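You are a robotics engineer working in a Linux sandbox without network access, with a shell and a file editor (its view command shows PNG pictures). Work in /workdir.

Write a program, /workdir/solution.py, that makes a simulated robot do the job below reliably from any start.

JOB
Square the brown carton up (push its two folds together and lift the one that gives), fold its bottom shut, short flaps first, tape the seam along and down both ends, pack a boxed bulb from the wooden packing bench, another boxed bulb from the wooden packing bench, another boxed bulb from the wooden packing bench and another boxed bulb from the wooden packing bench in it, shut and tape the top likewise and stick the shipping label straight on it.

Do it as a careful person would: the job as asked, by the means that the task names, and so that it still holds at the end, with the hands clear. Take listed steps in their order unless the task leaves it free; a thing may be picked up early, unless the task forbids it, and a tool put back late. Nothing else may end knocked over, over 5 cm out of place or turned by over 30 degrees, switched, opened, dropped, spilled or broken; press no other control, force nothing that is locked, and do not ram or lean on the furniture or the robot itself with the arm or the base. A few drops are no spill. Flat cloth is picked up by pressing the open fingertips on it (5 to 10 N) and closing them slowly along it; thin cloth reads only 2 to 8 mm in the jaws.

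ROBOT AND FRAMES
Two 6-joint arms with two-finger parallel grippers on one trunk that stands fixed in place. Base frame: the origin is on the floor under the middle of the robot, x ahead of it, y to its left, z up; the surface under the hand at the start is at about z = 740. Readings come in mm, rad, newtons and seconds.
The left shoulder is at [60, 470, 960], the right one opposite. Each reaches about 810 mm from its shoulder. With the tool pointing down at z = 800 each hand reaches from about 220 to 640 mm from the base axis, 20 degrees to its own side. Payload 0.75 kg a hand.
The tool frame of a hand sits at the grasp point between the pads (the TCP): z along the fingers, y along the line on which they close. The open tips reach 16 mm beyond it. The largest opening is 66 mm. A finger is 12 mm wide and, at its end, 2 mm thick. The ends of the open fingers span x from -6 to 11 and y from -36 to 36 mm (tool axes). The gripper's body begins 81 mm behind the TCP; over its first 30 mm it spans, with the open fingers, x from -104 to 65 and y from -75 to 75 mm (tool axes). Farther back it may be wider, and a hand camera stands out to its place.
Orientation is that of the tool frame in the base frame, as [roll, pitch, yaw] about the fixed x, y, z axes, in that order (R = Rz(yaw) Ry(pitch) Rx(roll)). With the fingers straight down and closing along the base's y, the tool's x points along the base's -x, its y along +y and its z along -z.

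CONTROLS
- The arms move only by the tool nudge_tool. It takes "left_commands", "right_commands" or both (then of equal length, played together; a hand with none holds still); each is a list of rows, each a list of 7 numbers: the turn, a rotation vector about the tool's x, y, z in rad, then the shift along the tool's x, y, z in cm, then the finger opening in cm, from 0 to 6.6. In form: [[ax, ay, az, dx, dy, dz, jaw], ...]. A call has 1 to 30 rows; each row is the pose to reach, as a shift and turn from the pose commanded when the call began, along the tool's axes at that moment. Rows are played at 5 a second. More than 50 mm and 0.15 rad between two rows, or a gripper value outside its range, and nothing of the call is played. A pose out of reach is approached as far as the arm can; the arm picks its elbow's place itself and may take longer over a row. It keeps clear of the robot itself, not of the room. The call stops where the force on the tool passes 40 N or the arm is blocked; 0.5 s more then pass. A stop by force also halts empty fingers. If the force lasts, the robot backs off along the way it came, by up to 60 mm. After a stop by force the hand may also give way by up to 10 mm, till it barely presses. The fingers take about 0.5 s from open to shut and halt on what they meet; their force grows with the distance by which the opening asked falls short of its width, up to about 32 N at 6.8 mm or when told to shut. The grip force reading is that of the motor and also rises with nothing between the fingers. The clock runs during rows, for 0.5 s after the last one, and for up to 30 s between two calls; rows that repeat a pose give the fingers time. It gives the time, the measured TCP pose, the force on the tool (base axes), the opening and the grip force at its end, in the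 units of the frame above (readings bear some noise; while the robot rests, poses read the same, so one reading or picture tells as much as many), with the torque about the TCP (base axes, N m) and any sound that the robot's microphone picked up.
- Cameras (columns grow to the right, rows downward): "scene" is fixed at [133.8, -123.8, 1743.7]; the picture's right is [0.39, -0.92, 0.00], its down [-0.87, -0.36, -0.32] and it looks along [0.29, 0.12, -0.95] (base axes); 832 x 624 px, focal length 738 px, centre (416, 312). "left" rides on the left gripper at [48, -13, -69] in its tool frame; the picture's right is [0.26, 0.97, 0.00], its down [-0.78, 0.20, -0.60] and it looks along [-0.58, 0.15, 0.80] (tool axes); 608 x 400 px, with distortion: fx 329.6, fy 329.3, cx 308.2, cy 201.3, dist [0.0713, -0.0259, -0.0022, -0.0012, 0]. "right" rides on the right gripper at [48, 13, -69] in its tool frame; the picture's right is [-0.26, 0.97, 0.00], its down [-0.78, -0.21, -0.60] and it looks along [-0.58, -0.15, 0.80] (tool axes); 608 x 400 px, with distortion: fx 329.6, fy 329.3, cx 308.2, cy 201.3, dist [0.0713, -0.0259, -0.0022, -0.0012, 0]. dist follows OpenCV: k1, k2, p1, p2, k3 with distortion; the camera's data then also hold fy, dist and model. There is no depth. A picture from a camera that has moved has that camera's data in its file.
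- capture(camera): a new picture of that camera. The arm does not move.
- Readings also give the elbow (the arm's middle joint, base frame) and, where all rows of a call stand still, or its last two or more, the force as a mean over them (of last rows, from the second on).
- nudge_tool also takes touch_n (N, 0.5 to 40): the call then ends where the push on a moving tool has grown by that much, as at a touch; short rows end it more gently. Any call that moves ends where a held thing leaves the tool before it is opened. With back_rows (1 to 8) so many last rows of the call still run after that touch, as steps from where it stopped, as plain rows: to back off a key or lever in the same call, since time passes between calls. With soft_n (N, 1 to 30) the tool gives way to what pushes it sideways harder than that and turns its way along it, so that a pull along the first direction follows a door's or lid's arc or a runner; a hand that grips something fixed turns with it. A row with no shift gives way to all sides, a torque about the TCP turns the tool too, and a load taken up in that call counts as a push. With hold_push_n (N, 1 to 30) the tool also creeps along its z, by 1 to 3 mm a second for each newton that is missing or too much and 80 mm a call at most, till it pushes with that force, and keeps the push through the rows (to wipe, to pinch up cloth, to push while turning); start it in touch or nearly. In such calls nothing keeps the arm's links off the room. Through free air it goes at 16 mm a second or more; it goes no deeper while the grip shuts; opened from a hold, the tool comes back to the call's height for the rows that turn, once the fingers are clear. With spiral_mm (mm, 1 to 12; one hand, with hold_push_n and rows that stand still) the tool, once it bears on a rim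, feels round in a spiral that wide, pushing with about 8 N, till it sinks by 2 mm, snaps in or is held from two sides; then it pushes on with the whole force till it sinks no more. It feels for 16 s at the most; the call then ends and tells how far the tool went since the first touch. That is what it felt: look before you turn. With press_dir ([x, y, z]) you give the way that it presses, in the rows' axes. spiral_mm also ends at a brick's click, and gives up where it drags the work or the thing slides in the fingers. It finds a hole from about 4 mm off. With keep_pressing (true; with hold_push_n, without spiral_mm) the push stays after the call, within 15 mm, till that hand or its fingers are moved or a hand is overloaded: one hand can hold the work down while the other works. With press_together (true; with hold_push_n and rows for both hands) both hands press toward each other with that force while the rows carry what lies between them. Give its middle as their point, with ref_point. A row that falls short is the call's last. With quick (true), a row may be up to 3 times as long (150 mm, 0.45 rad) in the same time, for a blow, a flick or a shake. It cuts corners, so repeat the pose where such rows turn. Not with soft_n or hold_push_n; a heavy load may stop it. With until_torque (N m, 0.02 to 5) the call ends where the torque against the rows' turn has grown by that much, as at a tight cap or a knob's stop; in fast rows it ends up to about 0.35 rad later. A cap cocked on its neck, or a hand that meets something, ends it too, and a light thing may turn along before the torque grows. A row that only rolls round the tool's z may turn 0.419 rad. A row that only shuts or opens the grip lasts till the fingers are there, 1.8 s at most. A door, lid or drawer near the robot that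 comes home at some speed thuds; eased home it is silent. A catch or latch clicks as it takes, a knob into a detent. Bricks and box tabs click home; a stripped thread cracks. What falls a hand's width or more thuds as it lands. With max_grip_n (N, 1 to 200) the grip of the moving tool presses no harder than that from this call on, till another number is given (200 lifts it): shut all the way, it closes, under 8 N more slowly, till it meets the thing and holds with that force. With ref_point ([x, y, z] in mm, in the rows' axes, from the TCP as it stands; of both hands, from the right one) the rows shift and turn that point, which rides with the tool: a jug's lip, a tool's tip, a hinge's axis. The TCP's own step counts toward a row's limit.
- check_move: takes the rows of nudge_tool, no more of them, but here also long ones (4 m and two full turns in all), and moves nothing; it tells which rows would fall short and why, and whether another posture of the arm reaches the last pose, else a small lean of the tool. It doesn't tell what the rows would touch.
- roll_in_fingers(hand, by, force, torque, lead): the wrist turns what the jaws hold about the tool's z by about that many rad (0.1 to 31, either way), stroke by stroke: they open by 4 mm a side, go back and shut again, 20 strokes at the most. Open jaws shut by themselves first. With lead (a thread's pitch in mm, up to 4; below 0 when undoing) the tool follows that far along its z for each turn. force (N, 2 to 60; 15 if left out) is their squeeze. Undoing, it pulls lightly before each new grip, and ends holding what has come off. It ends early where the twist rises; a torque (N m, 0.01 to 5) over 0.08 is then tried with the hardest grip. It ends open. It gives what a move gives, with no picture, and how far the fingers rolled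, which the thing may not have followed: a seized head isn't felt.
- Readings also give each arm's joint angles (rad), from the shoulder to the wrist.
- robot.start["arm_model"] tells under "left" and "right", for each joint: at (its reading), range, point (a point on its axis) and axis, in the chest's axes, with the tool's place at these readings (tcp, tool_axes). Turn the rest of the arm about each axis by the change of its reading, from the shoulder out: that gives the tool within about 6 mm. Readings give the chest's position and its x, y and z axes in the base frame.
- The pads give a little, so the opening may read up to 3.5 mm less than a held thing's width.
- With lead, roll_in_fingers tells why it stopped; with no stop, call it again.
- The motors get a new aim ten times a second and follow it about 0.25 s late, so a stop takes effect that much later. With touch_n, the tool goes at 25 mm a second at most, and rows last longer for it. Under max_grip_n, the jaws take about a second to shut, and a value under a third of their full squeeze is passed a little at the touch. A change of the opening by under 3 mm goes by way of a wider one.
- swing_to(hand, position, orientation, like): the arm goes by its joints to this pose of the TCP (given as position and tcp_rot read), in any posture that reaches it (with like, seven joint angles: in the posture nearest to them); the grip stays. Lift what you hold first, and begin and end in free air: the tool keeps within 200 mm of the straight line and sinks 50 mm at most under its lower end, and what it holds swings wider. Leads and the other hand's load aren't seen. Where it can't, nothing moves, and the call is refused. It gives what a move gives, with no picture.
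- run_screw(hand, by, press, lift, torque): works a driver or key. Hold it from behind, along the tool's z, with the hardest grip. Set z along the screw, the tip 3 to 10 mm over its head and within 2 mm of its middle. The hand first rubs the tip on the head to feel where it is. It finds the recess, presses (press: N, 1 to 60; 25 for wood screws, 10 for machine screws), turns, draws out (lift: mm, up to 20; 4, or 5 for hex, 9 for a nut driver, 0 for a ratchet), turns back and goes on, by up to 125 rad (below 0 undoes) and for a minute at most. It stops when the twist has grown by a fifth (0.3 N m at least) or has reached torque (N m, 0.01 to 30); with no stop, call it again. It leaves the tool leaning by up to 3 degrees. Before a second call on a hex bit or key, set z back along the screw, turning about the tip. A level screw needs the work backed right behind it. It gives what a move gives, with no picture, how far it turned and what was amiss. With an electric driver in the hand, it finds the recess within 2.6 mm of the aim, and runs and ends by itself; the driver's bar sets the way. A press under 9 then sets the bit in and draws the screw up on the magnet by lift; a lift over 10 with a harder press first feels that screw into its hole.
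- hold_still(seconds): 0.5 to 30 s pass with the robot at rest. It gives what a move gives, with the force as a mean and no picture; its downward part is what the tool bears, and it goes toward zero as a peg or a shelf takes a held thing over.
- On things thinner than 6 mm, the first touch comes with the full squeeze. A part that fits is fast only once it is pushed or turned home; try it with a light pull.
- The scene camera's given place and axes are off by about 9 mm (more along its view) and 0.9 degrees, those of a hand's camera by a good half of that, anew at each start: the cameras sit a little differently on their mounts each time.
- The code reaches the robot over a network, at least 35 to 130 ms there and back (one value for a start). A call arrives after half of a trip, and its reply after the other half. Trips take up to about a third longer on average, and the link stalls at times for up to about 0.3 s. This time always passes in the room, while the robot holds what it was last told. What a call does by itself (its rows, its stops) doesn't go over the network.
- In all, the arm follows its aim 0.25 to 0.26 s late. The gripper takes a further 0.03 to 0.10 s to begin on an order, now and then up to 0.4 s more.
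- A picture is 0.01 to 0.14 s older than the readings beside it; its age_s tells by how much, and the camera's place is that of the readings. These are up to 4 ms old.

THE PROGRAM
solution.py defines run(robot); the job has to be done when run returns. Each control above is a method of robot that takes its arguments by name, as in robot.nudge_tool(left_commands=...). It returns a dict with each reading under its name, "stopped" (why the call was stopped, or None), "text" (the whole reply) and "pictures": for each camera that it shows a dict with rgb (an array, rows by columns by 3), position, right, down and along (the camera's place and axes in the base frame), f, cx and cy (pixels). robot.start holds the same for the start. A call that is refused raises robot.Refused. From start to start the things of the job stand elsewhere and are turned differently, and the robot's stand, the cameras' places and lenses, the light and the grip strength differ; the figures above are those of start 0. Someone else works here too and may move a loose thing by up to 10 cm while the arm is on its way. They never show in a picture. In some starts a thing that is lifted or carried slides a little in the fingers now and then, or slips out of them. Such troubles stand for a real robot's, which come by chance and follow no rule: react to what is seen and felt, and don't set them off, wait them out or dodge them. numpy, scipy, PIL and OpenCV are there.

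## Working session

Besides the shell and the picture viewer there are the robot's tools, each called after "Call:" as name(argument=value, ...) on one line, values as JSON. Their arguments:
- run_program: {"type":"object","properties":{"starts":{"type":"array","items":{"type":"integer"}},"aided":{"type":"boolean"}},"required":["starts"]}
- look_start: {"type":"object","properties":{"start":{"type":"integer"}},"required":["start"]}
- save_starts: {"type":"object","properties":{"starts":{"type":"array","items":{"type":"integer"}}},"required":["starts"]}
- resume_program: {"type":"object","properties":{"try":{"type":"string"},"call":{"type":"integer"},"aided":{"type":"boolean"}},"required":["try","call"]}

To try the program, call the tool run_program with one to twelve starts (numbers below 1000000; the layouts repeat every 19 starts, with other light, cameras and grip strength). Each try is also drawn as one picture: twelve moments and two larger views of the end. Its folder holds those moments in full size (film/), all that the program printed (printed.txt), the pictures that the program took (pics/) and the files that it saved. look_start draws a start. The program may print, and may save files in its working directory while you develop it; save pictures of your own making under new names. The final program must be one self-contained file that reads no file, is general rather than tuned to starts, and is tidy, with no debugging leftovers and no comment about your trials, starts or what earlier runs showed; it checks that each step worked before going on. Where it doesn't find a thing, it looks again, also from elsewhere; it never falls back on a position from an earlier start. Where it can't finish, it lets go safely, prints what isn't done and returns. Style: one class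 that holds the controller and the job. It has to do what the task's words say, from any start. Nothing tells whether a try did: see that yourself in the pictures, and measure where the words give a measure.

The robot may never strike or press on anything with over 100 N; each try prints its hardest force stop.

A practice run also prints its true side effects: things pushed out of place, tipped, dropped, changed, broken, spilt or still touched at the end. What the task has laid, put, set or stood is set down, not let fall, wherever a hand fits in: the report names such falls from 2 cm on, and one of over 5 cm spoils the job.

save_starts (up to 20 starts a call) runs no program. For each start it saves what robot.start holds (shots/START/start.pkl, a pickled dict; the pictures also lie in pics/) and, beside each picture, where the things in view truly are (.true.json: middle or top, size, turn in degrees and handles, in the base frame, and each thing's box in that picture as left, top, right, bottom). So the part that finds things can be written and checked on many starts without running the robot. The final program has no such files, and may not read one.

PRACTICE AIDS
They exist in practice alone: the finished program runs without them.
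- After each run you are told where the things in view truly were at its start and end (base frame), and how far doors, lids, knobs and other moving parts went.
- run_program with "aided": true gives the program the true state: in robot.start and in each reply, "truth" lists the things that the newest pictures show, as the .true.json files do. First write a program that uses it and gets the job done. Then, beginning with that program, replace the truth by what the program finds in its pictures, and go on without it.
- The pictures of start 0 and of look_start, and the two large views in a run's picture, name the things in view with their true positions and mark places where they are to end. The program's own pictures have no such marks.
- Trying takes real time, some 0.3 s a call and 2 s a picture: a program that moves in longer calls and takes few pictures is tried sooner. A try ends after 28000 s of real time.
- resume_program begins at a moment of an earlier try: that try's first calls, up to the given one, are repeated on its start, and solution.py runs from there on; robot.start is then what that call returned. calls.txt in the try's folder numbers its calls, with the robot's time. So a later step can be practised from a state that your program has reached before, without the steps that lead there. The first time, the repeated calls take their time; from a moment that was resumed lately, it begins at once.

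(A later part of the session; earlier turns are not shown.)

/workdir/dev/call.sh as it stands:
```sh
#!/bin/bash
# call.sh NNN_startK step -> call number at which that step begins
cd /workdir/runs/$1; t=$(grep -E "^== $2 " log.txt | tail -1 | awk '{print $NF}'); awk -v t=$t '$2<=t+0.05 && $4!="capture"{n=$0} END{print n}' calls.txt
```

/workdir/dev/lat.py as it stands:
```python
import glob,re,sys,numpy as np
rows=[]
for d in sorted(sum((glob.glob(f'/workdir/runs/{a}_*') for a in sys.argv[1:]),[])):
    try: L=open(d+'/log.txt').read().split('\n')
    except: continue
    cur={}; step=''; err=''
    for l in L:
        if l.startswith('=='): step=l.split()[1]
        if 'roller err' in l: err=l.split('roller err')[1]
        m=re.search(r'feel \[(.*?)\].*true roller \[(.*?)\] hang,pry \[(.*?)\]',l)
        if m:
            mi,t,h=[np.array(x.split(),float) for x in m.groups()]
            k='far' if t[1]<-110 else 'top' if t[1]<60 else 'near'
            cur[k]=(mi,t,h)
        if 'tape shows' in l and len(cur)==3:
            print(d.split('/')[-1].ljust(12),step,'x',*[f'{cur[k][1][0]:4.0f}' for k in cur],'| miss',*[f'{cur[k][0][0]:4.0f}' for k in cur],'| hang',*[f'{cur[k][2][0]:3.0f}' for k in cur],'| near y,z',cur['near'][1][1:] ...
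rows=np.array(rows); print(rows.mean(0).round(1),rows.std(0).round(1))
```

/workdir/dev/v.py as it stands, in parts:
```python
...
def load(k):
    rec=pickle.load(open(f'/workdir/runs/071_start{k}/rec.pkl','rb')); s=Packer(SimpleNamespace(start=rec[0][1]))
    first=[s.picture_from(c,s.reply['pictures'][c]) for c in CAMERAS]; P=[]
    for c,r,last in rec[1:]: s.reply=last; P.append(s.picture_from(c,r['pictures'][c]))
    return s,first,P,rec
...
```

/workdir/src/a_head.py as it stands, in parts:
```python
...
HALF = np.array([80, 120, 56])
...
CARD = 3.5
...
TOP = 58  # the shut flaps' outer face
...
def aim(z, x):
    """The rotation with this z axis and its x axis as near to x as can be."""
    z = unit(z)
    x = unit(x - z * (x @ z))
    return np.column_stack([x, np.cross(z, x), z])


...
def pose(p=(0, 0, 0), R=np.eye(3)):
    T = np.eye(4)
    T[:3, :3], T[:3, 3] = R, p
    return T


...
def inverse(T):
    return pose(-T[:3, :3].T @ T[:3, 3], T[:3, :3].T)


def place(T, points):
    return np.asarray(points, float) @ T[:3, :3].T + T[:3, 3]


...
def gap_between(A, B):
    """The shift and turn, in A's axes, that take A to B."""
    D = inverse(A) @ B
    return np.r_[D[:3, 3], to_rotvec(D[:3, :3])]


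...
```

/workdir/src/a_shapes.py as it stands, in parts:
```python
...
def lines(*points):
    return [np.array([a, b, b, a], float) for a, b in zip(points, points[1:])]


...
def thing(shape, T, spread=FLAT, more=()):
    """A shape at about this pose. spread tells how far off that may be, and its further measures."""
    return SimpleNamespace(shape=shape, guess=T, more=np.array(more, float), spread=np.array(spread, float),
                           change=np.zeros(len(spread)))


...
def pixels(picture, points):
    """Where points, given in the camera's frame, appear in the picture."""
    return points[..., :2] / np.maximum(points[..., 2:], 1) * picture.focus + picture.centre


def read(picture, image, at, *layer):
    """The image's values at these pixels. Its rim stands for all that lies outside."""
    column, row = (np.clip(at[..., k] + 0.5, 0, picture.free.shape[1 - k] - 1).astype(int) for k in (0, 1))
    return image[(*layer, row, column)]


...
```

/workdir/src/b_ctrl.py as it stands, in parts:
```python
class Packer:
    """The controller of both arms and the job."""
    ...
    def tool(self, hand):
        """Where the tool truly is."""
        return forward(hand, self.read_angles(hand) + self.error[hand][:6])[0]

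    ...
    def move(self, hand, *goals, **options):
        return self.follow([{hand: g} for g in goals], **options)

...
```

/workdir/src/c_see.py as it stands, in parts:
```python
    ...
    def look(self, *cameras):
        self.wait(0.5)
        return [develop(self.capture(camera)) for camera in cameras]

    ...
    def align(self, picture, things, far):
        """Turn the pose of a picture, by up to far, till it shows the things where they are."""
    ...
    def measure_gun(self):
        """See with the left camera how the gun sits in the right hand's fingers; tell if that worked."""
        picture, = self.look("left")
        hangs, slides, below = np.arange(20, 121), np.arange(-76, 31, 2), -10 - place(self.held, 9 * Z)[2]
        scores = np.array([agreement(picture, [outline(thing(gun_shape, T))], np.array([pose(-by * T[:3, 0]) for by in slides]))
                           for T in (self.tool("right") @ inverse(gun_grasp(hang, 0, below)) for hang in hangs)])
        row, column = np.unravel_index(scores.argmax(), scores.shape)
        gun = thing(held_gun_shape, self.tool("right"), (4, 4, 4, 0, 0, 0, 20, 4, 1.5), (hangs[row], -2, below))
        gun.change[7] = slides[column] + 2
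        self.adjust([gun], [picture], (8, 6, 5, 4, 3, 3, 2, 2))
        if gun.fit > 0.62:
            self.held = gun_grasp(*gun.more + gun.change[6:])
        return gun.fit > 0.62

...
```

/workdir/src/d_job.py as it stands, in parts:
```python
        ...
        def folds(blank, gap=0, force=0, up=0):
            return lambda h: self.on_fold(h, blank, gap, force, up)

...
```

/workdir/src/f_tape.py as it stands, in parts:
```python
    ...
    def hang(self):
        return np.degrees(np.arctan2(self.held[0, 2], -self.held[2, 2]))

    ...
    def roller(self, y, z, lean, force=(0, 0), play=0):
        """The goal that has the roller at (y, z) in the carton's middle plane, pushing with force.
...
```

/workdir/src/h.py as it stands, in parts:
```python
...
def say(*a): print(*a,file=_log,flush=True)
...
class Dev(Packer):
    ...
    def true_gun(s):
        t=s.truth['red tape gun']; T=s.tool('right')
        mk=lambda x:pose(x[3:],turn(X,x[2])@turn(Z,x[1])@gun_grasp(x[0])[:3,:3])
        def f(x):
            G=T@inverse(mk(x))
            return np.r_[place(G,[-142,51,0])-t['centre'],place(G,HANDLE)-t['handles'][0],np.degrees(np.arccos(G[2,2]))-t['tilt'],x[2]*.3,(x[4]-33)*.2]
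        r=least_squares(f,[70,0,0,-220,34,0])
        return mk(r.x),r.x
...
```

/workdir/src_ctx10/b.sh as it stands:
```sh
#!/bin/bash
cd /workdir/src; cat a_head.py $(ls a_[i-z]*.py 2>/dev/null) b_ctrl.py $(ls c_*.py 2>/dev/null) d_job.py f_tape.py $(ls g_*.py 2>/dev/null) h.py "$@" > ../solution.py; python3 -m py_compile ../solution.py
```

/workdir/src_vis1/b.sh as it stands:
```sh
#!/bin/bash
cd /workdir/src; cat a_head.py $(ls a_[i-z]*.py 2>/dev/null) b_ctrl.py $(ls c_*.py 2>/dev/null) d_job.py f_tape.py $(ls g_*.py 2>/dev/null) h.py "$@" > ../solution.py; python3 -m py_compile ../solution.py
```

```bash
cd /workdir; sed -n '78,100p' runs/091_start29/log.txt | cut -c1-170; ls runs/091_start29/pics | tail -60 | tr '\n' ' '; echo; sed -n '116,137p' runs/091_start26/log.txt | cut -c1-170; python3 dev/lat.py 091
```

```text
   gun in hand True 0.82 hang 71.7 at [-218.2   34.   -12.1]
     true [71.9  0.4  0.1] [-219.3   34.   -13.6] roller err [-1.1 -1.4 -0.6]
   hover likeliest:1795 79 [0 0] far 79 [0 0]
   hold [-3 -1 6] z 76.4 F [1 -3 25]
   T: bbf=90 fbf=90 lbf=90 rbf=90
   T: carton[307 -272 877]y-44t90
   feel [-1.5  2.2  1.9] along -218.2 true roller [4 -138 -6] hang,pry [75 -8]
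   hold [-1 0 -1] z 69.8 F [0 -1 23]
   T: carton[274 -202 876]y-34t90 fbf=89
   feel [ -9.8  -7.2 -11.7] along -218.2 true roller [34 -58 44] hang,pry [83 -7]
   feel [ -8.1  -3.6 -11.9] along -210.5 true roller [35 -59 37] hang,pry [83 -7]
   T: carton[274 -202 876]y-35t90
   feel [ -4.  -25.3  -3.6] along -204.9 true roller [-7 -57 65] hang,pry [74 -18]
   feel [ -1.1 -21.1  -3.3] along -202.1 true roller [-11 -59 65] hang,pry [72 -20]
   >> heard: snap
   T: fbf=90
   feel [  2.7 -31.2  15.7] along -199.6 true roller [-37 20 74] hang,pry [68 -10]
   T: carton[275 -201 876]y-35t90
   feel [  2.4 -28.7  13.2] along -199.6 true roller [-107 82 28] hang,pry [52 5]
   feel [  2.7 -28.4  12.3] along -199.6 true roller [-106 83 28] hang,pry [52 5]
   feel [  3.3 -28.9  10.1] along -199.6 true roller [-107 82 27] hang,pry [52 4]
   T: carton[278 -195 876]y-35t90
   >> slid
319_scene.json 319_scene.png 326_right.json 326_right.png 329_scene.json 329_scene.png 340_scene.json 340_scene.png 342_scene.json 342_scene.png 344_scene.json 344_scene.png 346_scene.json 346_scene.png 351_scene.json 351_scene.png 354_scene.json 354_scene.png 356_scene.json 356_scene.png 358_scene.json 358_scene.png 367_right.json 367_right.png 371_left.json 371_left.png 372_left.json 372_left.png 385_left.json 385_left.png 386_right.json 386_right.png 387_scene.json 387_scene.png 397_scene.json 397_scene.png 405_left.json 405_left.png 406_right.json 406_right.png 407_scene.json 407_scene.png 410_right.json 410_right.png 420_left.json 420_left.png 421_right.json 421_right.png 422_scene.json 422_scene.png 425_right.json 425_right.png 435_left.json 435_left.png 436_right.json 436_right.png 437_scene.json 437_scene.png 440_right.json 440_right.png 
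   hover likeliest:1795 44 [0 0] far 44 [0 0]
   hold [-1 -1 4] z 75.1 F [2 -2 22]
   T: bbf=90 carton[311 -271 876]y-44t90 fbf=90 rbf=90
   T: carton[310 -270 877]y-44t90
   feel [0.2 0.7 2.4] along -219.7 true roller [15 -139 1] hang,pry [75 -7]
   hold [-2 0 0] z 69.3 F [1 -1 24]
   T: carton[310 -272 876]y-44t90 fbf=53 ftf=2 lbf=90
   feel [ 0.6 -6.   2.7] along -219.7 true roller [25 -48 70] hang,pry [76 -6]
   T: carton[309 -272 876]y-44t90
   feel [-1.5 -5.  -0.4] along -223.0 true roller [23 -47 70] hang,pry [76 -6]
   >> heard: snap
   T: carton[310 -272 876]y-44t90
   feel [-2.9 -5.9 -0.6] along -222.9 true roller [21 28 69] hang,pry [76 -6]
   T: carton[309 -272 876]y-44t90
   feel [  1.7 -32.   17.9] along -222.6 true roller [25 73 71] hang,pry [78 -1]
   T: carton[310 -271 876]y-44t90
   feel [  1.4 -30.6  18.1] along -222.6 true roller [25 70 71] hang,pry [77 -2]
   feel [  2.1 -31.3  19.1] along -222.6 true roller [24 65 70] hang,pry [77 -3]
   feel [  1.4 -32.9  17.5] along -222.6 true roller [24 68 70] hang,pry [78 -2]
   feel [  2.9 -34.3  18.4] along -222.6 true roller [24 67 70] hang,pry [77 -1]
t926.9 roll:1380 r [476 -306 1202] e[1 -3 4] F[1 1 1] j7.6
   STOP stopped in row 11 (right hand): the held thing left the tool; the commanded pose is now the measured one
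091_start19  10 x    4    9   -1 | miss   -0   -2    3 | hang  75  75  72 | near y,z [70. 68.] far z 0.0  [-3.8  0.8 -0.4] False
091_start19  10 x    0    4   -1 | miss   -1   -2    0 | hang  78  78  77 | near y,z [135.  28.] far z 0.0  [-1.   1.1 -2.3] True
091_start19  22 x    3    1    8 | miss   -2   -3    1 | hang  70  68  70 | near y,z [132.  33.] far z -2.0  [-1.8  1.  -3.4] True
091_start20  10 x    2    6    3 | miss   -2   -2    0 | hang  75  74  75 | near y,z [137.  27.] far z 0.0  [ 0.2  0.4 -1.4] True
091_start22  10 x    6   10    5 | miss   -2   -2    2 | hang  74  74  73 | near y,z [70. 68.] far z -4.0  [-0.5 -6.7 -0. ] False
091_start22  10 x    6   12    5 | miss   -2   -2    2 | hang  74  74  73 | near y,z [70. 68.] far z -3.0  [-0.5 -6.6 -1. ] False
091_start22  10 x    8   11    4 | miss   -1   -2    2 | hang  73  73  71 | near y,z [68. 68.] far z 0.0  [-0.8 -6.4 -0.4] False
091_start22  10 x    8   12    7 | miss   -2   -2    2 | hang  74  74  74 | near y,z [68. 69.] far z -3.0  [-1.2 -5.7  0.2] False
091_start22  10 x    6   12    3 | miss   -1   -2    2 | hang  72  72  71 | near y,z [141.  26.] far z 0.0  [ 0.7 -5.6 -1.1] True
091_start22  22 x    7    7   13 | miss   -2   -2    0 | hang  72  71  74 | near y,z [135.  31.] far z -4.0  [-2.5 -5.1 -0.6] True
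091_start24  10 x    7    3    2 | miss   -2   -2   -0 | hang  75  73  74 | near y,z [139.  34.] far z 4.0  [-0.5 -7.7  1.3] True
091_start24  22 x    5    6    4 | miss   -3   -2    1 | hang  75  74  75 | near y,z [137.  34.] far z 2.0  [-1.3 -7.8 -0.2] True
091_start29  10 x    4  -37 -107 | miss   -2    3    3 | hang  75  68  52 | near y,z [82. 27.] far z -6.0  [-13.3 -20.1  -7.1] False
091_start31  10 x    2    1    1 | miss   -0   -2    0 | hang  76  74  75 | near y,z [133.  33.] far z 4.0  [-1.6  0.7 -0.7] True
091_start31  22 x    3    4    4 | miss   -2   -3    2 | hang  76  75  76 | near y,z [134.  27.] far z -9.0  [-1.8 -0.9 -0.1] True
091_start33  10 x    4    1    6 | miss    1   -1    2 | hang  66  65  67 | near y,z [138.  30.] far z 2.0  [-4.4 -1.  -0.6] True
091_start33  22 x    0   -2    8 | miss    1   -1    4 | hang  67  65  69 | near y,z [138.  28.] far z 1.0  [-5.  -2.1 -0.2] True
[ 4.4  3.5 -2.1] [ 2.5 11.  26.4]
```

```bash
cd /workdir; python3 dev/m.py 091_start29 3 1.0 250,150,750,550 319 329 340 342 344 346 >/dev/null; cat dev/m.py | head -30; grep -n "" runs/091_start29/calls.txt | sed -n '322,342p' | cut -c1-120
```

```text
#!/usr/bin/env python3
import sys,glob,os
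from PIL import Image, ImageDraw
# m.py run cols scale crop|- ids... (ids: number, 'all', 'scene', 'left', 'right', or a file name in the run)
run,cols,sc,crop=sys.argv[1],int(sys.argv[2]),float(sys.argv[3]),sys.argv[4]
d=sorted(glob.glob(f'/workdir/runs/{run}*'))[0] if run!='last' else sorted(glob.glob('/workdir/runs/*'))[-1]
if os.path.exists('/tmp/m.png'): os.remove('/tmp/m.png')
fs=[]
for i in sys.argv[5:]:
    if i.isdigit(): fs+=glob.glob(f'{d}/pics/{int(i):03d}_*.png')
    elif i=='all': fs+=sorted(glob.glob(f'{d}/pics/*.png'))
    elif i in('scene','left','right'): fs+=sorted(glob.glob(f'{d}/pics/*{i}.png'))
    else: fs+=sorted(glob.glob(f'{d}/{i}'))
ims=[]
for f in fs:
    im=Image.open(f).convert('RGB')
    if f.endswith(('_left.png','_right.png')): im=im.rotate(180)
    elif crop!='-': im=im.crop(tuple(int(x) for x in crop.split(',')))
    im=im.resize((int(im.width*sc),int(im.height*sc)),Image.LANCZOS)
    ImageDraw.Draw(im).text((3,3),f.split('/')[-1],fill=(255,255,0)); ims.append(im)
w=max(i.width for i in ims); h=max(i.height for i in ims)
W=Image.new('RGB',(w*min(cols,len(ims)),h*((len(ims)+cols-1)//cols)))
for j,im in enumerate(ims): W.paste(im,((j%cols)*w,(j//cols)*h))
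W.save('/tmp/m.png'); print(W.size)
322:322 695.9 s capture
323:323 699.1 s nudge_tool
324:324 702.7 s nudge_tool
325:325 706.1 s nudge_tool
326:326 708.9 s nudge_tool
327:327 714.3 s nudge_tool
328:328 717.6 s nudge_tool
329:329 720.2 s nudge_tool
330:330 721.2 s hold_still
331:331 721.3 s capture
332:332 726.0 s nudge_tool
333:333 730.6 s nudge_tool
334:334 731.7 s hold_still
335:335 731.8 s capture
336:336 732.4 s capture
337:337 739.1 s nudge_tool
338:338 740.1 s nudge_tool
339:339 742.3 s nudge_tool
340:340 743.5 s nudge_tool
341:341 744.7 s nudge_tool
342:342 750.0 s nudge_tool
```

View /tmp/m.png

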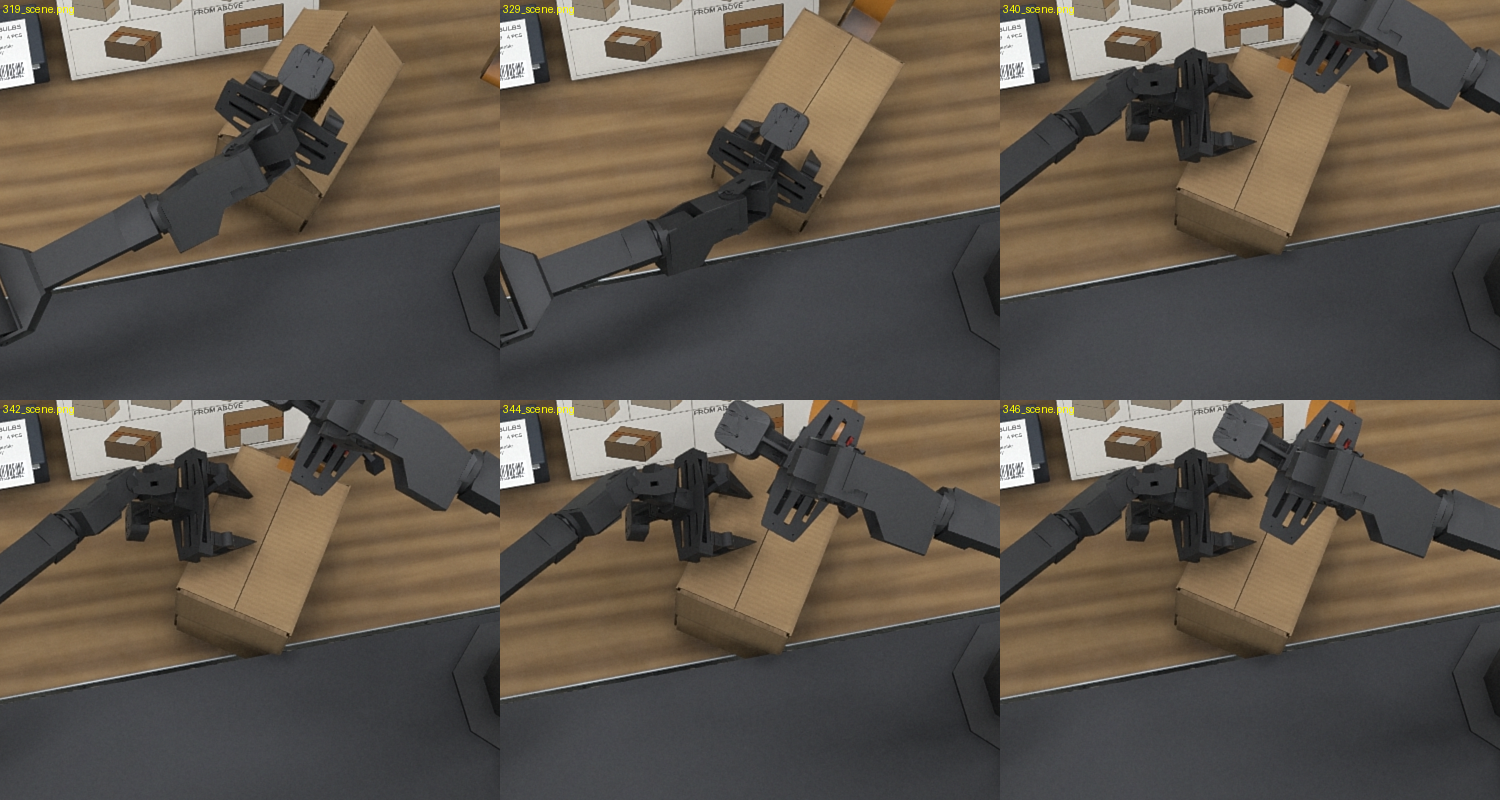

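```bash
cd /workdir; ls runs/091_start26/pics/*png | xargs -n1 basename | tail -64 | tr '\n' ' '; grep -E "fits|bench" -A1 runs/091_start26/log.txt | head -5
```

```text
270_scene.png 280_left.png 281_right.png 282_scene.png 286_scene.png 294_left.png 295_right.png 296_scene.png 299_scene.png 307_left.png 308_right.png 309_scene.png 312_right.png 316_right.png 327_left.png 328_left.png 331_left.png 332_left.png 334_right.png 347_right.png 351_right.png 362_left.png 363_left.png 366_left.png 367_left.png 370_left.png 371_left.png 374_left.png 375_left.png 378_left.png 379_left.png 386_right.png 402_left.png 403_right.png 404_scene.png 407_right.png 411_right.png 422_left.png 423_left.png 426_left.png 427_left.png 431_scene.png 438_right.png 441_scene.png 453_scene.png 455_scene.png 457_scene.png 462_scene.png 465_scene.png 468_scene.png 470_scene.png 472_scene.png 489_left.png 490_right.png 491_scene.png 494_left.png 495_right.png 496_scene.png 507_left.png 508_right.png 509_scene.png 520_left.png 521_right.png 522_scene.png   fits [97 100 96 96 89 96 96]
  bench 205 390 blank (367 -205 -13) label (559 110 -4) (432 200 3) (314 191 176) (425 73 101) (315 73 168) cpu 24
   [29 1 3 -63 -15 5 -2 -1 12 0 -2 -1] [-12 -2 -1 19 35 41 1 -4 -3 -5 1 2] [0 0 0 0 0 0 -14 3 -12 0 -1 20]
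```

```bash
cd /workdir; python3 dev/m.py 091_start26 3 0.85 200,130,808,530 362 366 426 438 457 472
```

```text
(1548, 680)
```

View /tmp/m.png

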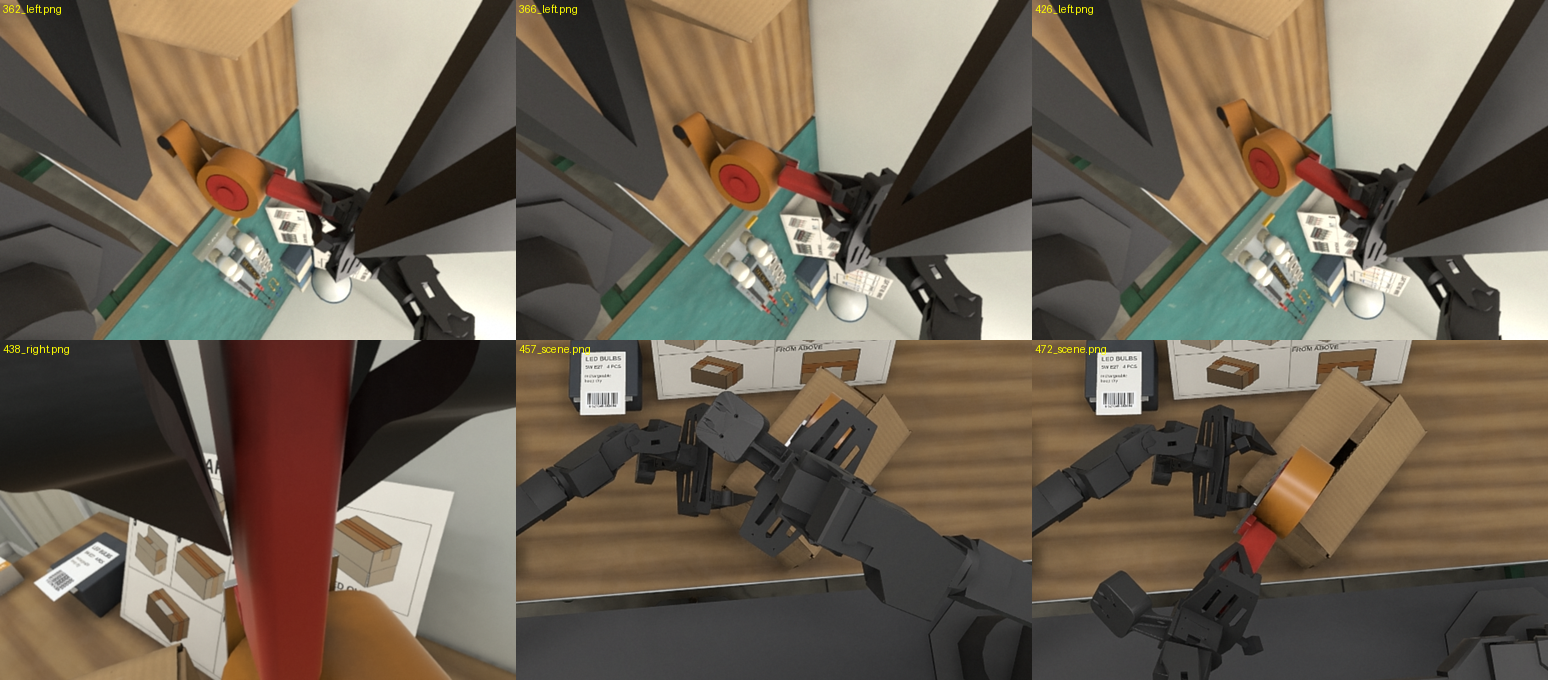

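```bash
cd /workdir/src; cat > t3.py <<'E'
RESUME='091_start'; UNTIL=10; MAXRETREAT=1
def mg(s):
    fit=Packer.measure_gun(s)
    say('   gun in hand',fit,round(s._fit,2),'hang',round(s.hang(),1)); return fit
def rt(s):
    end=HALF[1]+CARD/2; out=[]
    s.move('right',s.roller(-end-45,TOP+50,90),speed=120)
    for w in ((-end-30,TOP+45,90),(-end-10,TOP+45,75),(-90,TOP+45,64),(-40,TOP+45,64),(-end-30,TOP+45,90),(-end-30,TOP+10,90)):
        s.move('right',s.roller(*w),speed=70)
        P=s.look('left','scene'); H,x=s.true_gun(); G=inverse(s.carton)@s.tool('right')@inverse(H)
        say('   pose',w,'true roller',G[:3,3].round(1),'believed',(inverse(s.carton)@s.tool('right')@inverse(s.held))[:3,3].round(1),x[:3].round(1))
        out.append(dict(P=P,carton=s.carton,held=s.held,tool=s.tool('right'),error=s.error,true=G,w=w,truth=dict(s.truth),folds=s.folds.copy()))
    pickle.dump(out,open('aim.pkl','wb'))
    raise SystemError('done')
Dev.run_tape=rt
E
sed -i 's/gun.fit > 0.62/gun.fit > 0.5/' c_see.py
./b.sh t3.py; cd ..; for k in 26 22 29 33; do dev/call.sh 091_start$k 10; done
```

```text
260 554.3 s hold_still
210 447.9 s hold_still
220 484.6 s hold_still
212 461.4 s hold_still
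```

Call:
resume_program(try="091_start26", call=260, aided=true)

```text
start 26: the program ran to its end; ended at 740 s after 96 calls; force stops 2, the hardest at 44 N; side effects: bulb carton back bottom is still touched; bulb carton front bottom is still touched; tape gun is still touched; picture: runs/092_start26/film.png
truly, at the start (base frame, mm): brown carton middle [390.0, -126.0, 742.0], turned -103.0 degrees; boxed bulb middle [315.0, 192.0, 764.0], turned -4.0 degrees; brown carton inside top [342.0, -116.0, 823.0], turned -103.0 degrees; boxed bulb middle [428.0, 75.0, 764.0], turned -78.0 degrees; boxed bulb middle [317.0, 74.0, 764.0], turned -12.0 degrees; boxed bulb middle [434.0, 202.0, 764.0], turned 3.0 degrees; shipping label middle [562.0, 112.0, 815.0], turned -93.0 degrees; brown carton left bottom flap middle [309.0, -67.0, 748.0], turned to 0.0 degrees (shut 90.0, open 0.0); brown carton front bottom flap middle [296.0, -105.0, 742.0], turned to 0.0 degrees (shut 90.0, open 0.0); brown carton left wall middle [399.0, -87.0, 748.0], turned to 2.0 degrees (shut 90.0, open 0.0); brown carton back bottom flap middle [261.0, -261.0, 751.0], turned to 0.0 degrees (shut 90.0, open 0.0); brown carton back wall middle [355.0, -282.0, 751.0], turned to 178.0 degrees (shut 90.0, open 0.0); brown carton left top flap middle [489.0, -108.0, 748.0], turned to 0.0 degrees (shut 90.0, open 0.0); brown carton front top flap middle [484.0, -148.0, 742.0], turned to 0.0 degrees (shut 90.0, open 0.0); brown carton back top flap middle [449.0, -304.0, 751.0], turned to 0.0 degrees (shut 90.0, open 0.0); carton leaflet middle [647.0, -188.0, 873.0], turned -90.0 degrees
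truly, at the end (base frame, mm): brown carton middle [311.0, -270.0, 876.0], turned -44.0 degrees; boxed bulb middle [273.0, 342.0, 764.0], turned 91.0 degrees; brown carton inside top [368.0, -211.0, 926.0], turned -44.0 degrees; boxed bulb middle [346.0, 342.0, 764.0], turned 91.0 degrees; boxed bulb middle [418.0, 340.0, 764.0], turned -90.0 degrees; boxed bulb middle [492.0, 345.0, 764.0], turned 91.0 degrees; shipping label middle [562.0, 112.0, 815.0], turned -93.0 degrees; brown carton left bottom flap middle [309.0, -155.0, 928.0], turned to 90.0 degrees (shut 90.0, open 0.0); brown carton left wall middle [280.0, -127.0, 876.0], turned to 89.9 degrees (shut 90.0, open 0.0); brown carton front bottom flap middle [339.0, -241.0, 932.0], turned to 90.3 degrees (shut 90.0, open 0.0); brown carton back bottom flap middle [396.0, -181.0, 932.0], turned to 90.3 degrees (shut 90.0, open 0.0); red tape gun middle [513.0, -351.0, 1079.0], turned 154.0 degrees; brown carton back wall middle [424.0, -152.0, 876.0], turned to 90.1 degrees (shut 90.0, open 0.0); brown carton right bottom flap middle [426.0, -267.0, 928.0], turned to 90.0 degrees (shut 90.0, open 0.0); brown carton right wall middle [456.0, -295.0, 876.0], turned to 89.9 degrees (shut 90.0, open 0.0); carton leaflet middle [647.0, -188.0, 873.0], turned -90.0 degrees
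truly, parts that move: brown carton left bottom flap turns from 90 (shut) to 0 (open) degrees: 0 at the start, 0 to 96.3 on the way, 90 at the end; brown carton front bottom flap turns from 90 (shut) to 0 (open) degrees: 0 at the start, 0 to 90.3 on the way, 90.3 at the end; brown carton left wall turns from 90 (shut) to 0 (open) degrees: 2 at the start, 2 to 133.1 on the way, 89.9 at the end; brown carton back bottom flap turns from 90 (shut) to 0 (open) degrees: 0 at the start, 0 to 90.3 on the way, 90.3 at the end; brown carton back wall turns from 90 (shut) to 0 (open) degrees: 178 at the start, 46.9 to 178 on the way, 90.1 at the end; brown carton left top flap turns from 90 (shut) to 0 (open) degrees: 0 at the start, 0 to 0 on the way, 0 at the end; brown carton front top flap turns from 90 (shut) to 0 (open) degrees: 0 at the start, -0.9 to 4.8 on the way, 1 at the end; brown carton back top flap turns from 90 (shut) to 0 (open) degrees: 0 at the start, -2.7 to 2.5 on the way, -0.1 at the end
ABORT SystemError('done')
```

Call:
resume_program(try="091_start22", call=210, aided=true)

```text
start 22: the program ran to its end; ended at 652 s after 86 calls; force stops 0; side effects: bulb carton back bottom is still touched; bulb carton front bottom is still touched; tape gun is still touched; picture: runs/093_start22/film.png
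truly, at the start (base frame, mm): brown carton middle [435.0, -98.0, 742.0], turned -97.0 degrees; boxed bulb middle [343.0, 114.0, 764.0], turned -3.0 degrees; brown carton inside top [386.0, -91.0, 823.0], turned -97.0 degrees; boxed bulb middle [484.0, 110.0, 764.0], turned -158.0 degrees; boxed bulb middle [476.0, 201.0, 764.0], turned 13.0 degrees; boxed bulb middle [337.0, 201.0, 764.0], turned 1.0 degrees; shipping label middle [662.0, 191.0, 815.0], turned -77.0 degrees; brown carton left bottom flap middle [349.0, -46.0, 748.0], turned to 0.0 degrees (shut 90.0, open 0.0); brown carton front bottom flap middle [340.0, -86.0, 742.0], turned to 0.0 degrees (shut 90.0, open 0.0); brown carton left wall middle [441.0, -58.0, 748.0], turned to 2.0 degrees (shut 90.0, open 0.0); brown carton back bottom flap middle [320.0, -244.0, 751.0], turned to 0.0 degrees (shut 90.0, open 0.0); brown carton back wall middle [415.0, -256.0, 751.0], turned to 178.0 degrees (shut 90.0, open 0.0); brown carton left top flap middle [532.0, -70.0, 748.0], turned to 0.0 degrees (shut 90.0, open 0.0); brown carton front top flap middle [531.0, -110.0, 742.0], turned to 0.0 degrees (shut 90.0, open 0.0); brown carton back top flap middle [511.0, -269.0, 751.0], turned to 0.0 degrees (shut 90.0, open 0.0); carton leaflet middle [692.0, -140.0, 873.0], turned -90.0 degrees
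truly, at the end (base frame, mm): brown carton middle [336.0, -271.0, 876.0], turned -44.0 degrees; boxed bulb middle [289.0, 383.0, 764.0], turned 91.0 degrees; brown carton inside top [392.0, -212.0, 926.0], turned -44.0 degrees; boxed bulb middle [362.0, 383.0, 764.0], turned 91.0 degrees; boxed bulb middle [435.0, 386.0, 764.0], turned 91.0 degrees; boxed bulb middle [507.0, 387.0, 764.0], turned -89.0 degrees; shipping label middle [662.0, 191.0, 815.0], turned -77.0 degrees; brown carton left wall middle [304.0, -127.0, 876.0], turned to 89.9 degrees (shut 90.0, open 0.0); brown carton front bottom flap middle [364.0, -241.0, 932.0], turned to 90.3 degrees (shut 90.0, open 0.0); brown carton back bottom flap middle [421.0, -182.0, 932.0], turned to 90.3 degrees (shut 90.0, open 0.0); red tape gun middle [492.0, -580.0, 933.0], turned 105.0 degrees; brown carton back wall middle [449.0, -152.0, 876.0], turned to 90.1 degrees (shut 90.0, open 0.0); brown carton right bottom flap middle [451.0, -267.0, 928.0], turned to 90.0 degrees (shut 90.0, open 0.0); brown carton front top flap middle [336.0, -270.0, 780.0], turned to 1.1 degrees (shut 90.0, open 0.0); brown carton right wall middle [480.0, -295.0, 876.0], turned to 89.9 degrees (shut 90.0, open 0.0); brown carton right top flap middle [480.0, -296.0, 784.0], turned to 0.0 degrees (shut 90.0, open 0.0)
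truly, parts that move: brown carton left bottom flap turns from 90 (shut) to 0 (open) degrees: 0 at the start, 0 to 95.8 on the way, 87.2 at the end; brown carton front bottom flap turns from 90 (shut) to 0 (open) degrees: 0 at the start, 0 to 90.3 on the way, 90.3 at the end; brown carton left wall turns from 90 (shut) to 0 (open) degrees: 2 at the start, 2 to 133.3 on the way, 89.9 at the end; brown carton back bottom flap turns from 90 (shut) to 0 (open) degrees: 0 at the start, 0 to 90.3 on the way, 90.3 at the end; brown carton back wall turns from 90 (shut) to 0 (open) degrees: 178 at the start, 46.7 to 178 on the way, 90.1 at the end; brown carton left top flap turns from 90 (shut) to 0 (open) degrees: 0 at the start, 0 to 0 on the way, 0 at the end; brown carton front top flap turns from 90 (shut) to 0 (open) degrees: 0 at the start, -0.6 to 7.7 on the way, 1.1 at the end; brown carton back top flap turns from 90 (shut) to 0 (open) degrees: 0 at the start, -1 to 3.5 on the way, 0.2 at the end
Trying to tape the bottom: a pose is out of reach
Trying to tape the bottom: a pose is out of reach
ABORT SystemError('too many retreats')
```

```bash
cd /workdir; grep -v "T:" runs/092_start26/log.txt | cut -c1-170 | tail -12; grep -E "UNREACH|pose" runs/093_start22/log.txt | cut -c1-170; python3 dev/m.py 092_start26 3 0.85 - $(ls runs/092_start26/pics/*left.png | tail -6 | xargs -n1 basename | cut -c1-3)
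```

```text
   gun in hand True 0.56 hang 66.8 at [-219.    34.   -12.1]
     true [71.6 -0.1  1.2] [-221.9   36.5  -10.5] roller err [ 16.5  -2.  -10.5]
   hover likeliest:1795 43 [0 0] far 43 [0 0]
   hold [-1 -1 4] z 75.0 F [1 1 22]
   pose (np.float64(-151.75), 103, 90) true roller [  18.8 -156.8   95.6] believed [   3.6 -151.7   99.5] [71.  -0.   1.7]
   pose (np.float64(-131.75), 103, 75) true roller [  -1.1 -127.6   98.4] believed [   5.3 -134.3  101.8] [65.5  3.   1.8]
   pose (-90, 103, 64) true roller [ -6.1 -87.   98.3] believed [  4.2 -92.8 103.5] [64.4  3.   1.3]
   pose (-40, 103, 64) true roller [ -5.5 -36.9  99.3] believed [  5.3 -42.8 104.2] [64.6  3.   2.4]
   pose (np.float64(-151.75), 103, 90) true roller [  -3.4 -144.8  103.5] believed [   4.2 -152.8  104. ] [64.8  3.3  0.4]
   pose (np.float64(-151.75), 68, 90) true roller [   1.9 -147.5   63.4] believed [   4.4 -154.    64.7] [66.1  2.8  0.5]
ABORT SystemError('done')

UNREACHABLE right 11 13 [537 -362 1198] [ 0.22  0.23 -0.95] wrist 613.0
RETREAT <run_path>.Mishap: a pose is out of reach ['tape:1461', 'rt:1861', 'move:1811', 'move:602', 'follow:599', 'play:1735', 'play:561']
UNREACHABLE right 11 13 [537 -362 1199] [ 0.22  0.23 -0.95] wrist 613.0
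RETREAT <run_path>.Mishap: a pose is out of reach ['tape:1461', 'rt:1861', 'move:1811', 'move:602', 'follow:599', 'play:1735', 'play:561']
(1548, 680)
```

View /tmp/m.png

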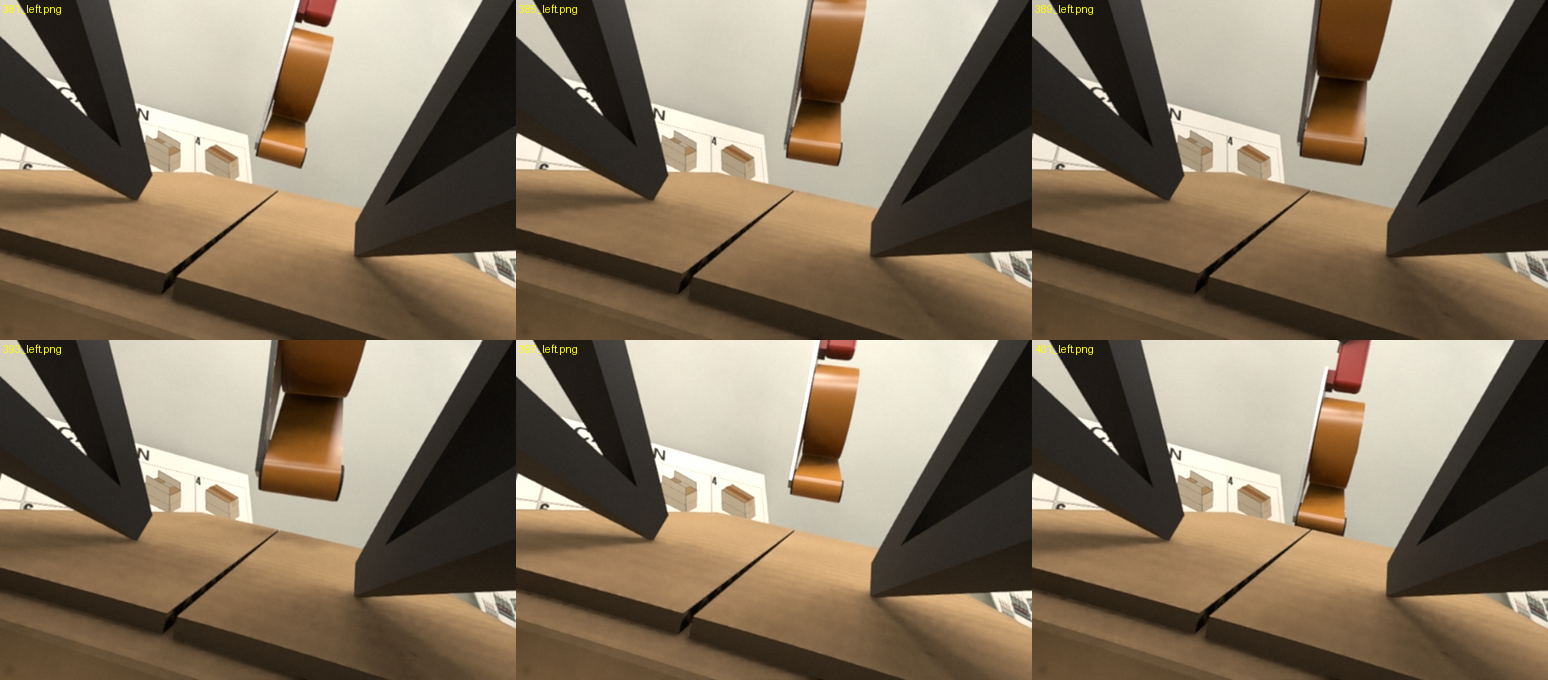

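```bash
cd /workdir; cat /tmp/w1.py | head -40; cat > /tmp/a1.py <<'E'
exec(open('/tmp/w1.py').read())
import pickle,sys
D=pickle.load(open('/workdir/runs/092_start26/aim.pkl','rb'))
def seam_shape(): return lines([-70,-119,TOP],[70,-119,TOP])+lines([0,-119,TOP],[0,40,TOP]),[]
ims=[]
for d in D:
    p=d['P'][0]; s=Packer.__new__(Packer); p0=p.pose.copy()
    s.align(p,[thing(seam_shape,d['carton'])],4)
    roller=(inverse(d['carton'])@d['tool']@inverse(d['held']))[:3,3]
    grid=roller+np.stack(np.meshgrid(np.arange(-70,71),0,np.arange(-45,46)),-1)[0]
    tone=read(p,p.tone,pixels(p,place(inverse(p.pose)@d['carton'],grid)))+1
    red,green,blue=tone.T
    orange=np.float32(blue<.36*red)-.5
    k=np.pad(np.ones((23,48),np.float32),((8,0),(8,8)),constant_values=-1)
    sc=cv2.matchTemplate(orange,k,cv2.TM_CCORR); z,x=np.unravel_index(sc.argmax(),sc.shape)
    print(np.degrees(gap_between(p0,p.pose)[3:]).round(1),'seen',(roller+[x-70+31.5,0,z-45+19]).round(1),'true',d['true'][:3,3].round(1),round(sc.max()/k.size*2,2), (blue/red)[z+19,x+31].round(2),(blue/red)[0,70].round(2))
    ims.append(np.vstack([tone.transpose(1,0,2)[::-1,::-1],np.repeat((orange[::-1,::-1,None]+.5)*255,3,2)]))
    
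cv2.imwrite('/tmp/m.png',cv2.resize(np.hstack(ims).astype(np.uint8)[...,::-1],None,fx=1.8,fy=1.8))
E
python3 /tmp/a1.py
```

```text
exec(open('/workdir/dev/v.py').read())
def state(run,t=1e9):
    S=pickle.load(open(f'/workdir/runs/{run}/states.pkl','rb')); s=Packer(SimpleNamespace(start=pickle.load(open(f'/workdir/shots/10/start.pkl','rb'))))
    s.__dict__.update(pickle.loads(S[max(k for k in S if k<=t)])); return s
def pic(s,run,n): return develop(filepic(s,glob.glob(f'/workdir/runs/{run}/pics/{n:03d}_*.png')[0]))
def nums(R,c): return [int(os.path.basename(f)[:3]) for f in sorted(glob.glob(f'/workdir/runs/{R}/pics/*{c}.png'))]
[0.  0.5 0.3] seen [   9.1 -151.7  120.5] true [  18.8 -156.8   95.6] 0.73 0.22 0.65
[ 0.2 -0.3  0.6] seen [  -9.2 -134.3  123.8] true [  -1.1 -127.6   98.4] 0.77 0.22 0.75
[ 0.2 -0.2  0.4] seen [ -5.3 -92.8 124.5] true [ -6.1 -87.   98.3] 0.72 0.2 0.59
[ 0.  -0.2  1.2] seen [ -5.2 -42.8 127.2] true [ -5.5 -36.9  99.3] 0.72 0.19 0.56
[ 0.2 -0.1  0.6] seen [ -12.3 -152.8  129. ] true [  -3.4 -144.8  103.5] 0.75 0.23 0.89
[0.  0.5 0.3] seen [  -4.1 -154.    86.7] true [   1.9 -147.5   63.4] 0.83 0.22 0.57
```

View /tmp/m.png

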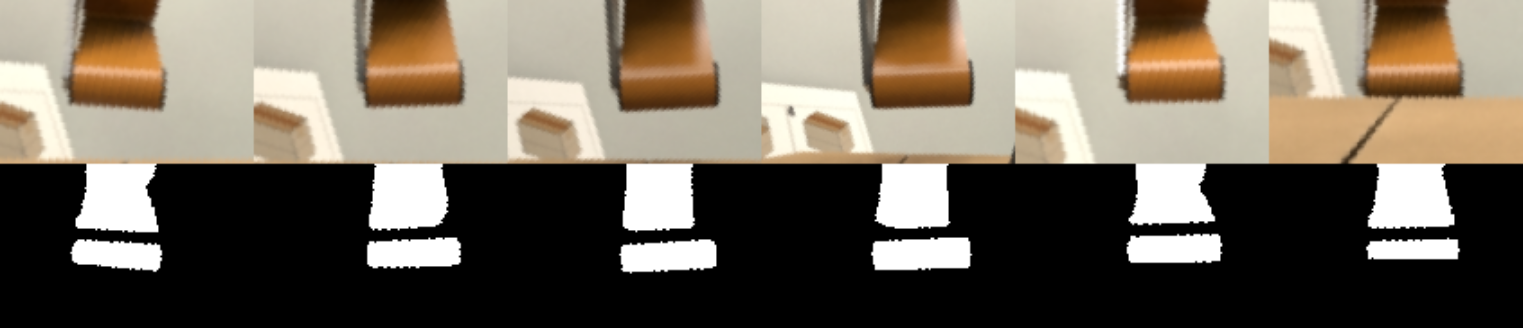

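```bash
cd /workdir; sed -i 's/orange=np.float32(blue<.36\*red)-.5/orange=cv2.morphologyEx(np.float32(blue<.38*red),cv2.MORPH_CLOSE,np.ones((15,1)))-.5/; s/np.ones((23,48)/np.ones((30,48)/; s/x-70+31.5,0,z-45+19/x-70+31.5,0,z-45+19/' /tmp/a1.py; python3 /tmp/a1.py
cat > /tmp/a2.py <<'E'
# colour of the tape roll in the left pictures of all recent runs
exec(open('/tmp/w1.py').read())
import re
for d in sorted(glob.glob('/workdir/runs/091_*')+glob.glob('/workdir/runs/088_*')):
    best=None
    for f in sorted(glob.glob(d+'/pics/*left.png'))[14:40]:
        im=cv2.GaussianBlur(cv2.imread(f).astype(np.float32),(0,0),1)+1; b,g,r=im[...,0],im[...,1],im[...,2]
        m=(b<.33*r)&(g>.45*r)&(r>80)&(g<.66*r)
        if best is None or m.sum()>best[0]: best=(m.sum(),np.percentile((b/r)[m],[50,90]) if m.any() else 0,f)
    f=sorted(glob.glob(d+'/pics/*left.png'))[3]; im=cv2.imread(f).astype(np.float32)+1; b,g,r=im[...,0],im[...,1],im[...,2]; m=(b<.66*r)&(r>90)
    print(d[-11:],best[0],best[1],'wood/card',np.percentile((b/r)[m],[2,20,50]).round(2))
E
python3 /tmp/a2.py
```

```text
[0.  0.5 0.3] seen [   9.1 -151.7   98.5] true [  18.8 -156.8   95.6] 0.91 0.25 0.65
[ 0.2 -0.3  0.6] seen [ -12.2 -134.3  101.8] true [  -1.1 -127.6   98.4] 0.91 0.23 0.75
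[ 0.2 -0.2  0.4] seen [-13.3 -92.8 100.5] true [ -6.1 -87.   98.3] 0.83 0.21 0.59
[ 0.  -0.2  1.2] seen [-11.2 -42.8 102.2] true [ -5.5 -36.9  99.3] 0.84 0.21 0.56
[ 0.2 -0.1  0.6] seen [ -12.3 -152.8  106. ] true [  -3.4 -144.8  103.5] 0.94 0.23 0.89
[0.  0.5 0.3] seen [  -4.1 -154.    68.7] true [   1.9 -147.5   63.4] 0.95 0.44 0.57
/088_start0 1354 [0.2 0.3] wood/card [0.4 0.6 0.6]
088_start11 5501 [0.2 0.3] wood/card [0.3 0.6 0.6]
088_start13 2420 [0.2 0.3] wood/card [0.3 0.6 0.6]
088_start15 7557 [0.1 0.2] wood/card [0.4 0.6 0.6]
/088_start2 10589 [0.1 0.2] wood/card [0.3 0.5 0.6]
088_start25 1786 [0.2 0.3] wood/card [0.4 0.6 0.6]
/088_start4 3037 [0.3 0.3] wood/card [0.3 0.6 0.6]
/088_start7 1505 [0.2 0.3] wood/card [0.3 0.6 0.6]
/088_start8 2484 [0.3 0.3] wood/card [0.4 0.6 0.6]
/088_start9 2685 [0.3 0.3] wood/card [0.3 0.6 0.6]
091_start19 15317 [0.1 0.2] wood/card [0.3 0.5 0.6]
091_start20 5149 [0.2 0.3] wood/card [0.3 0.5 0.6]
091_start22 2949 [0.3 0.3] wood/card [0.3 0.6 0.6]
091_start24 2271 [0.3 0.3] wood/card [0.3 0.6 0.6]
091_start26 17838 [0.1 0.2] wood/card [0.3 0.5 0.6]
091_start29 957 [0.2 0.2] wood/card [0.4 0.6 0.6]
091_start30 2243 [0.2 0.3] wood/card [0.4 0.6 0.6]
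091_start31 919 [0.2 0.2] wood/card [0.5 0.6 0.6]
091_start33 13313 [0.1 0.2] wood/card [0.3 0.5 0.5]
091_start34 7856 [0.1 0.3] wood/card [0.4 0.6 0.6]
```

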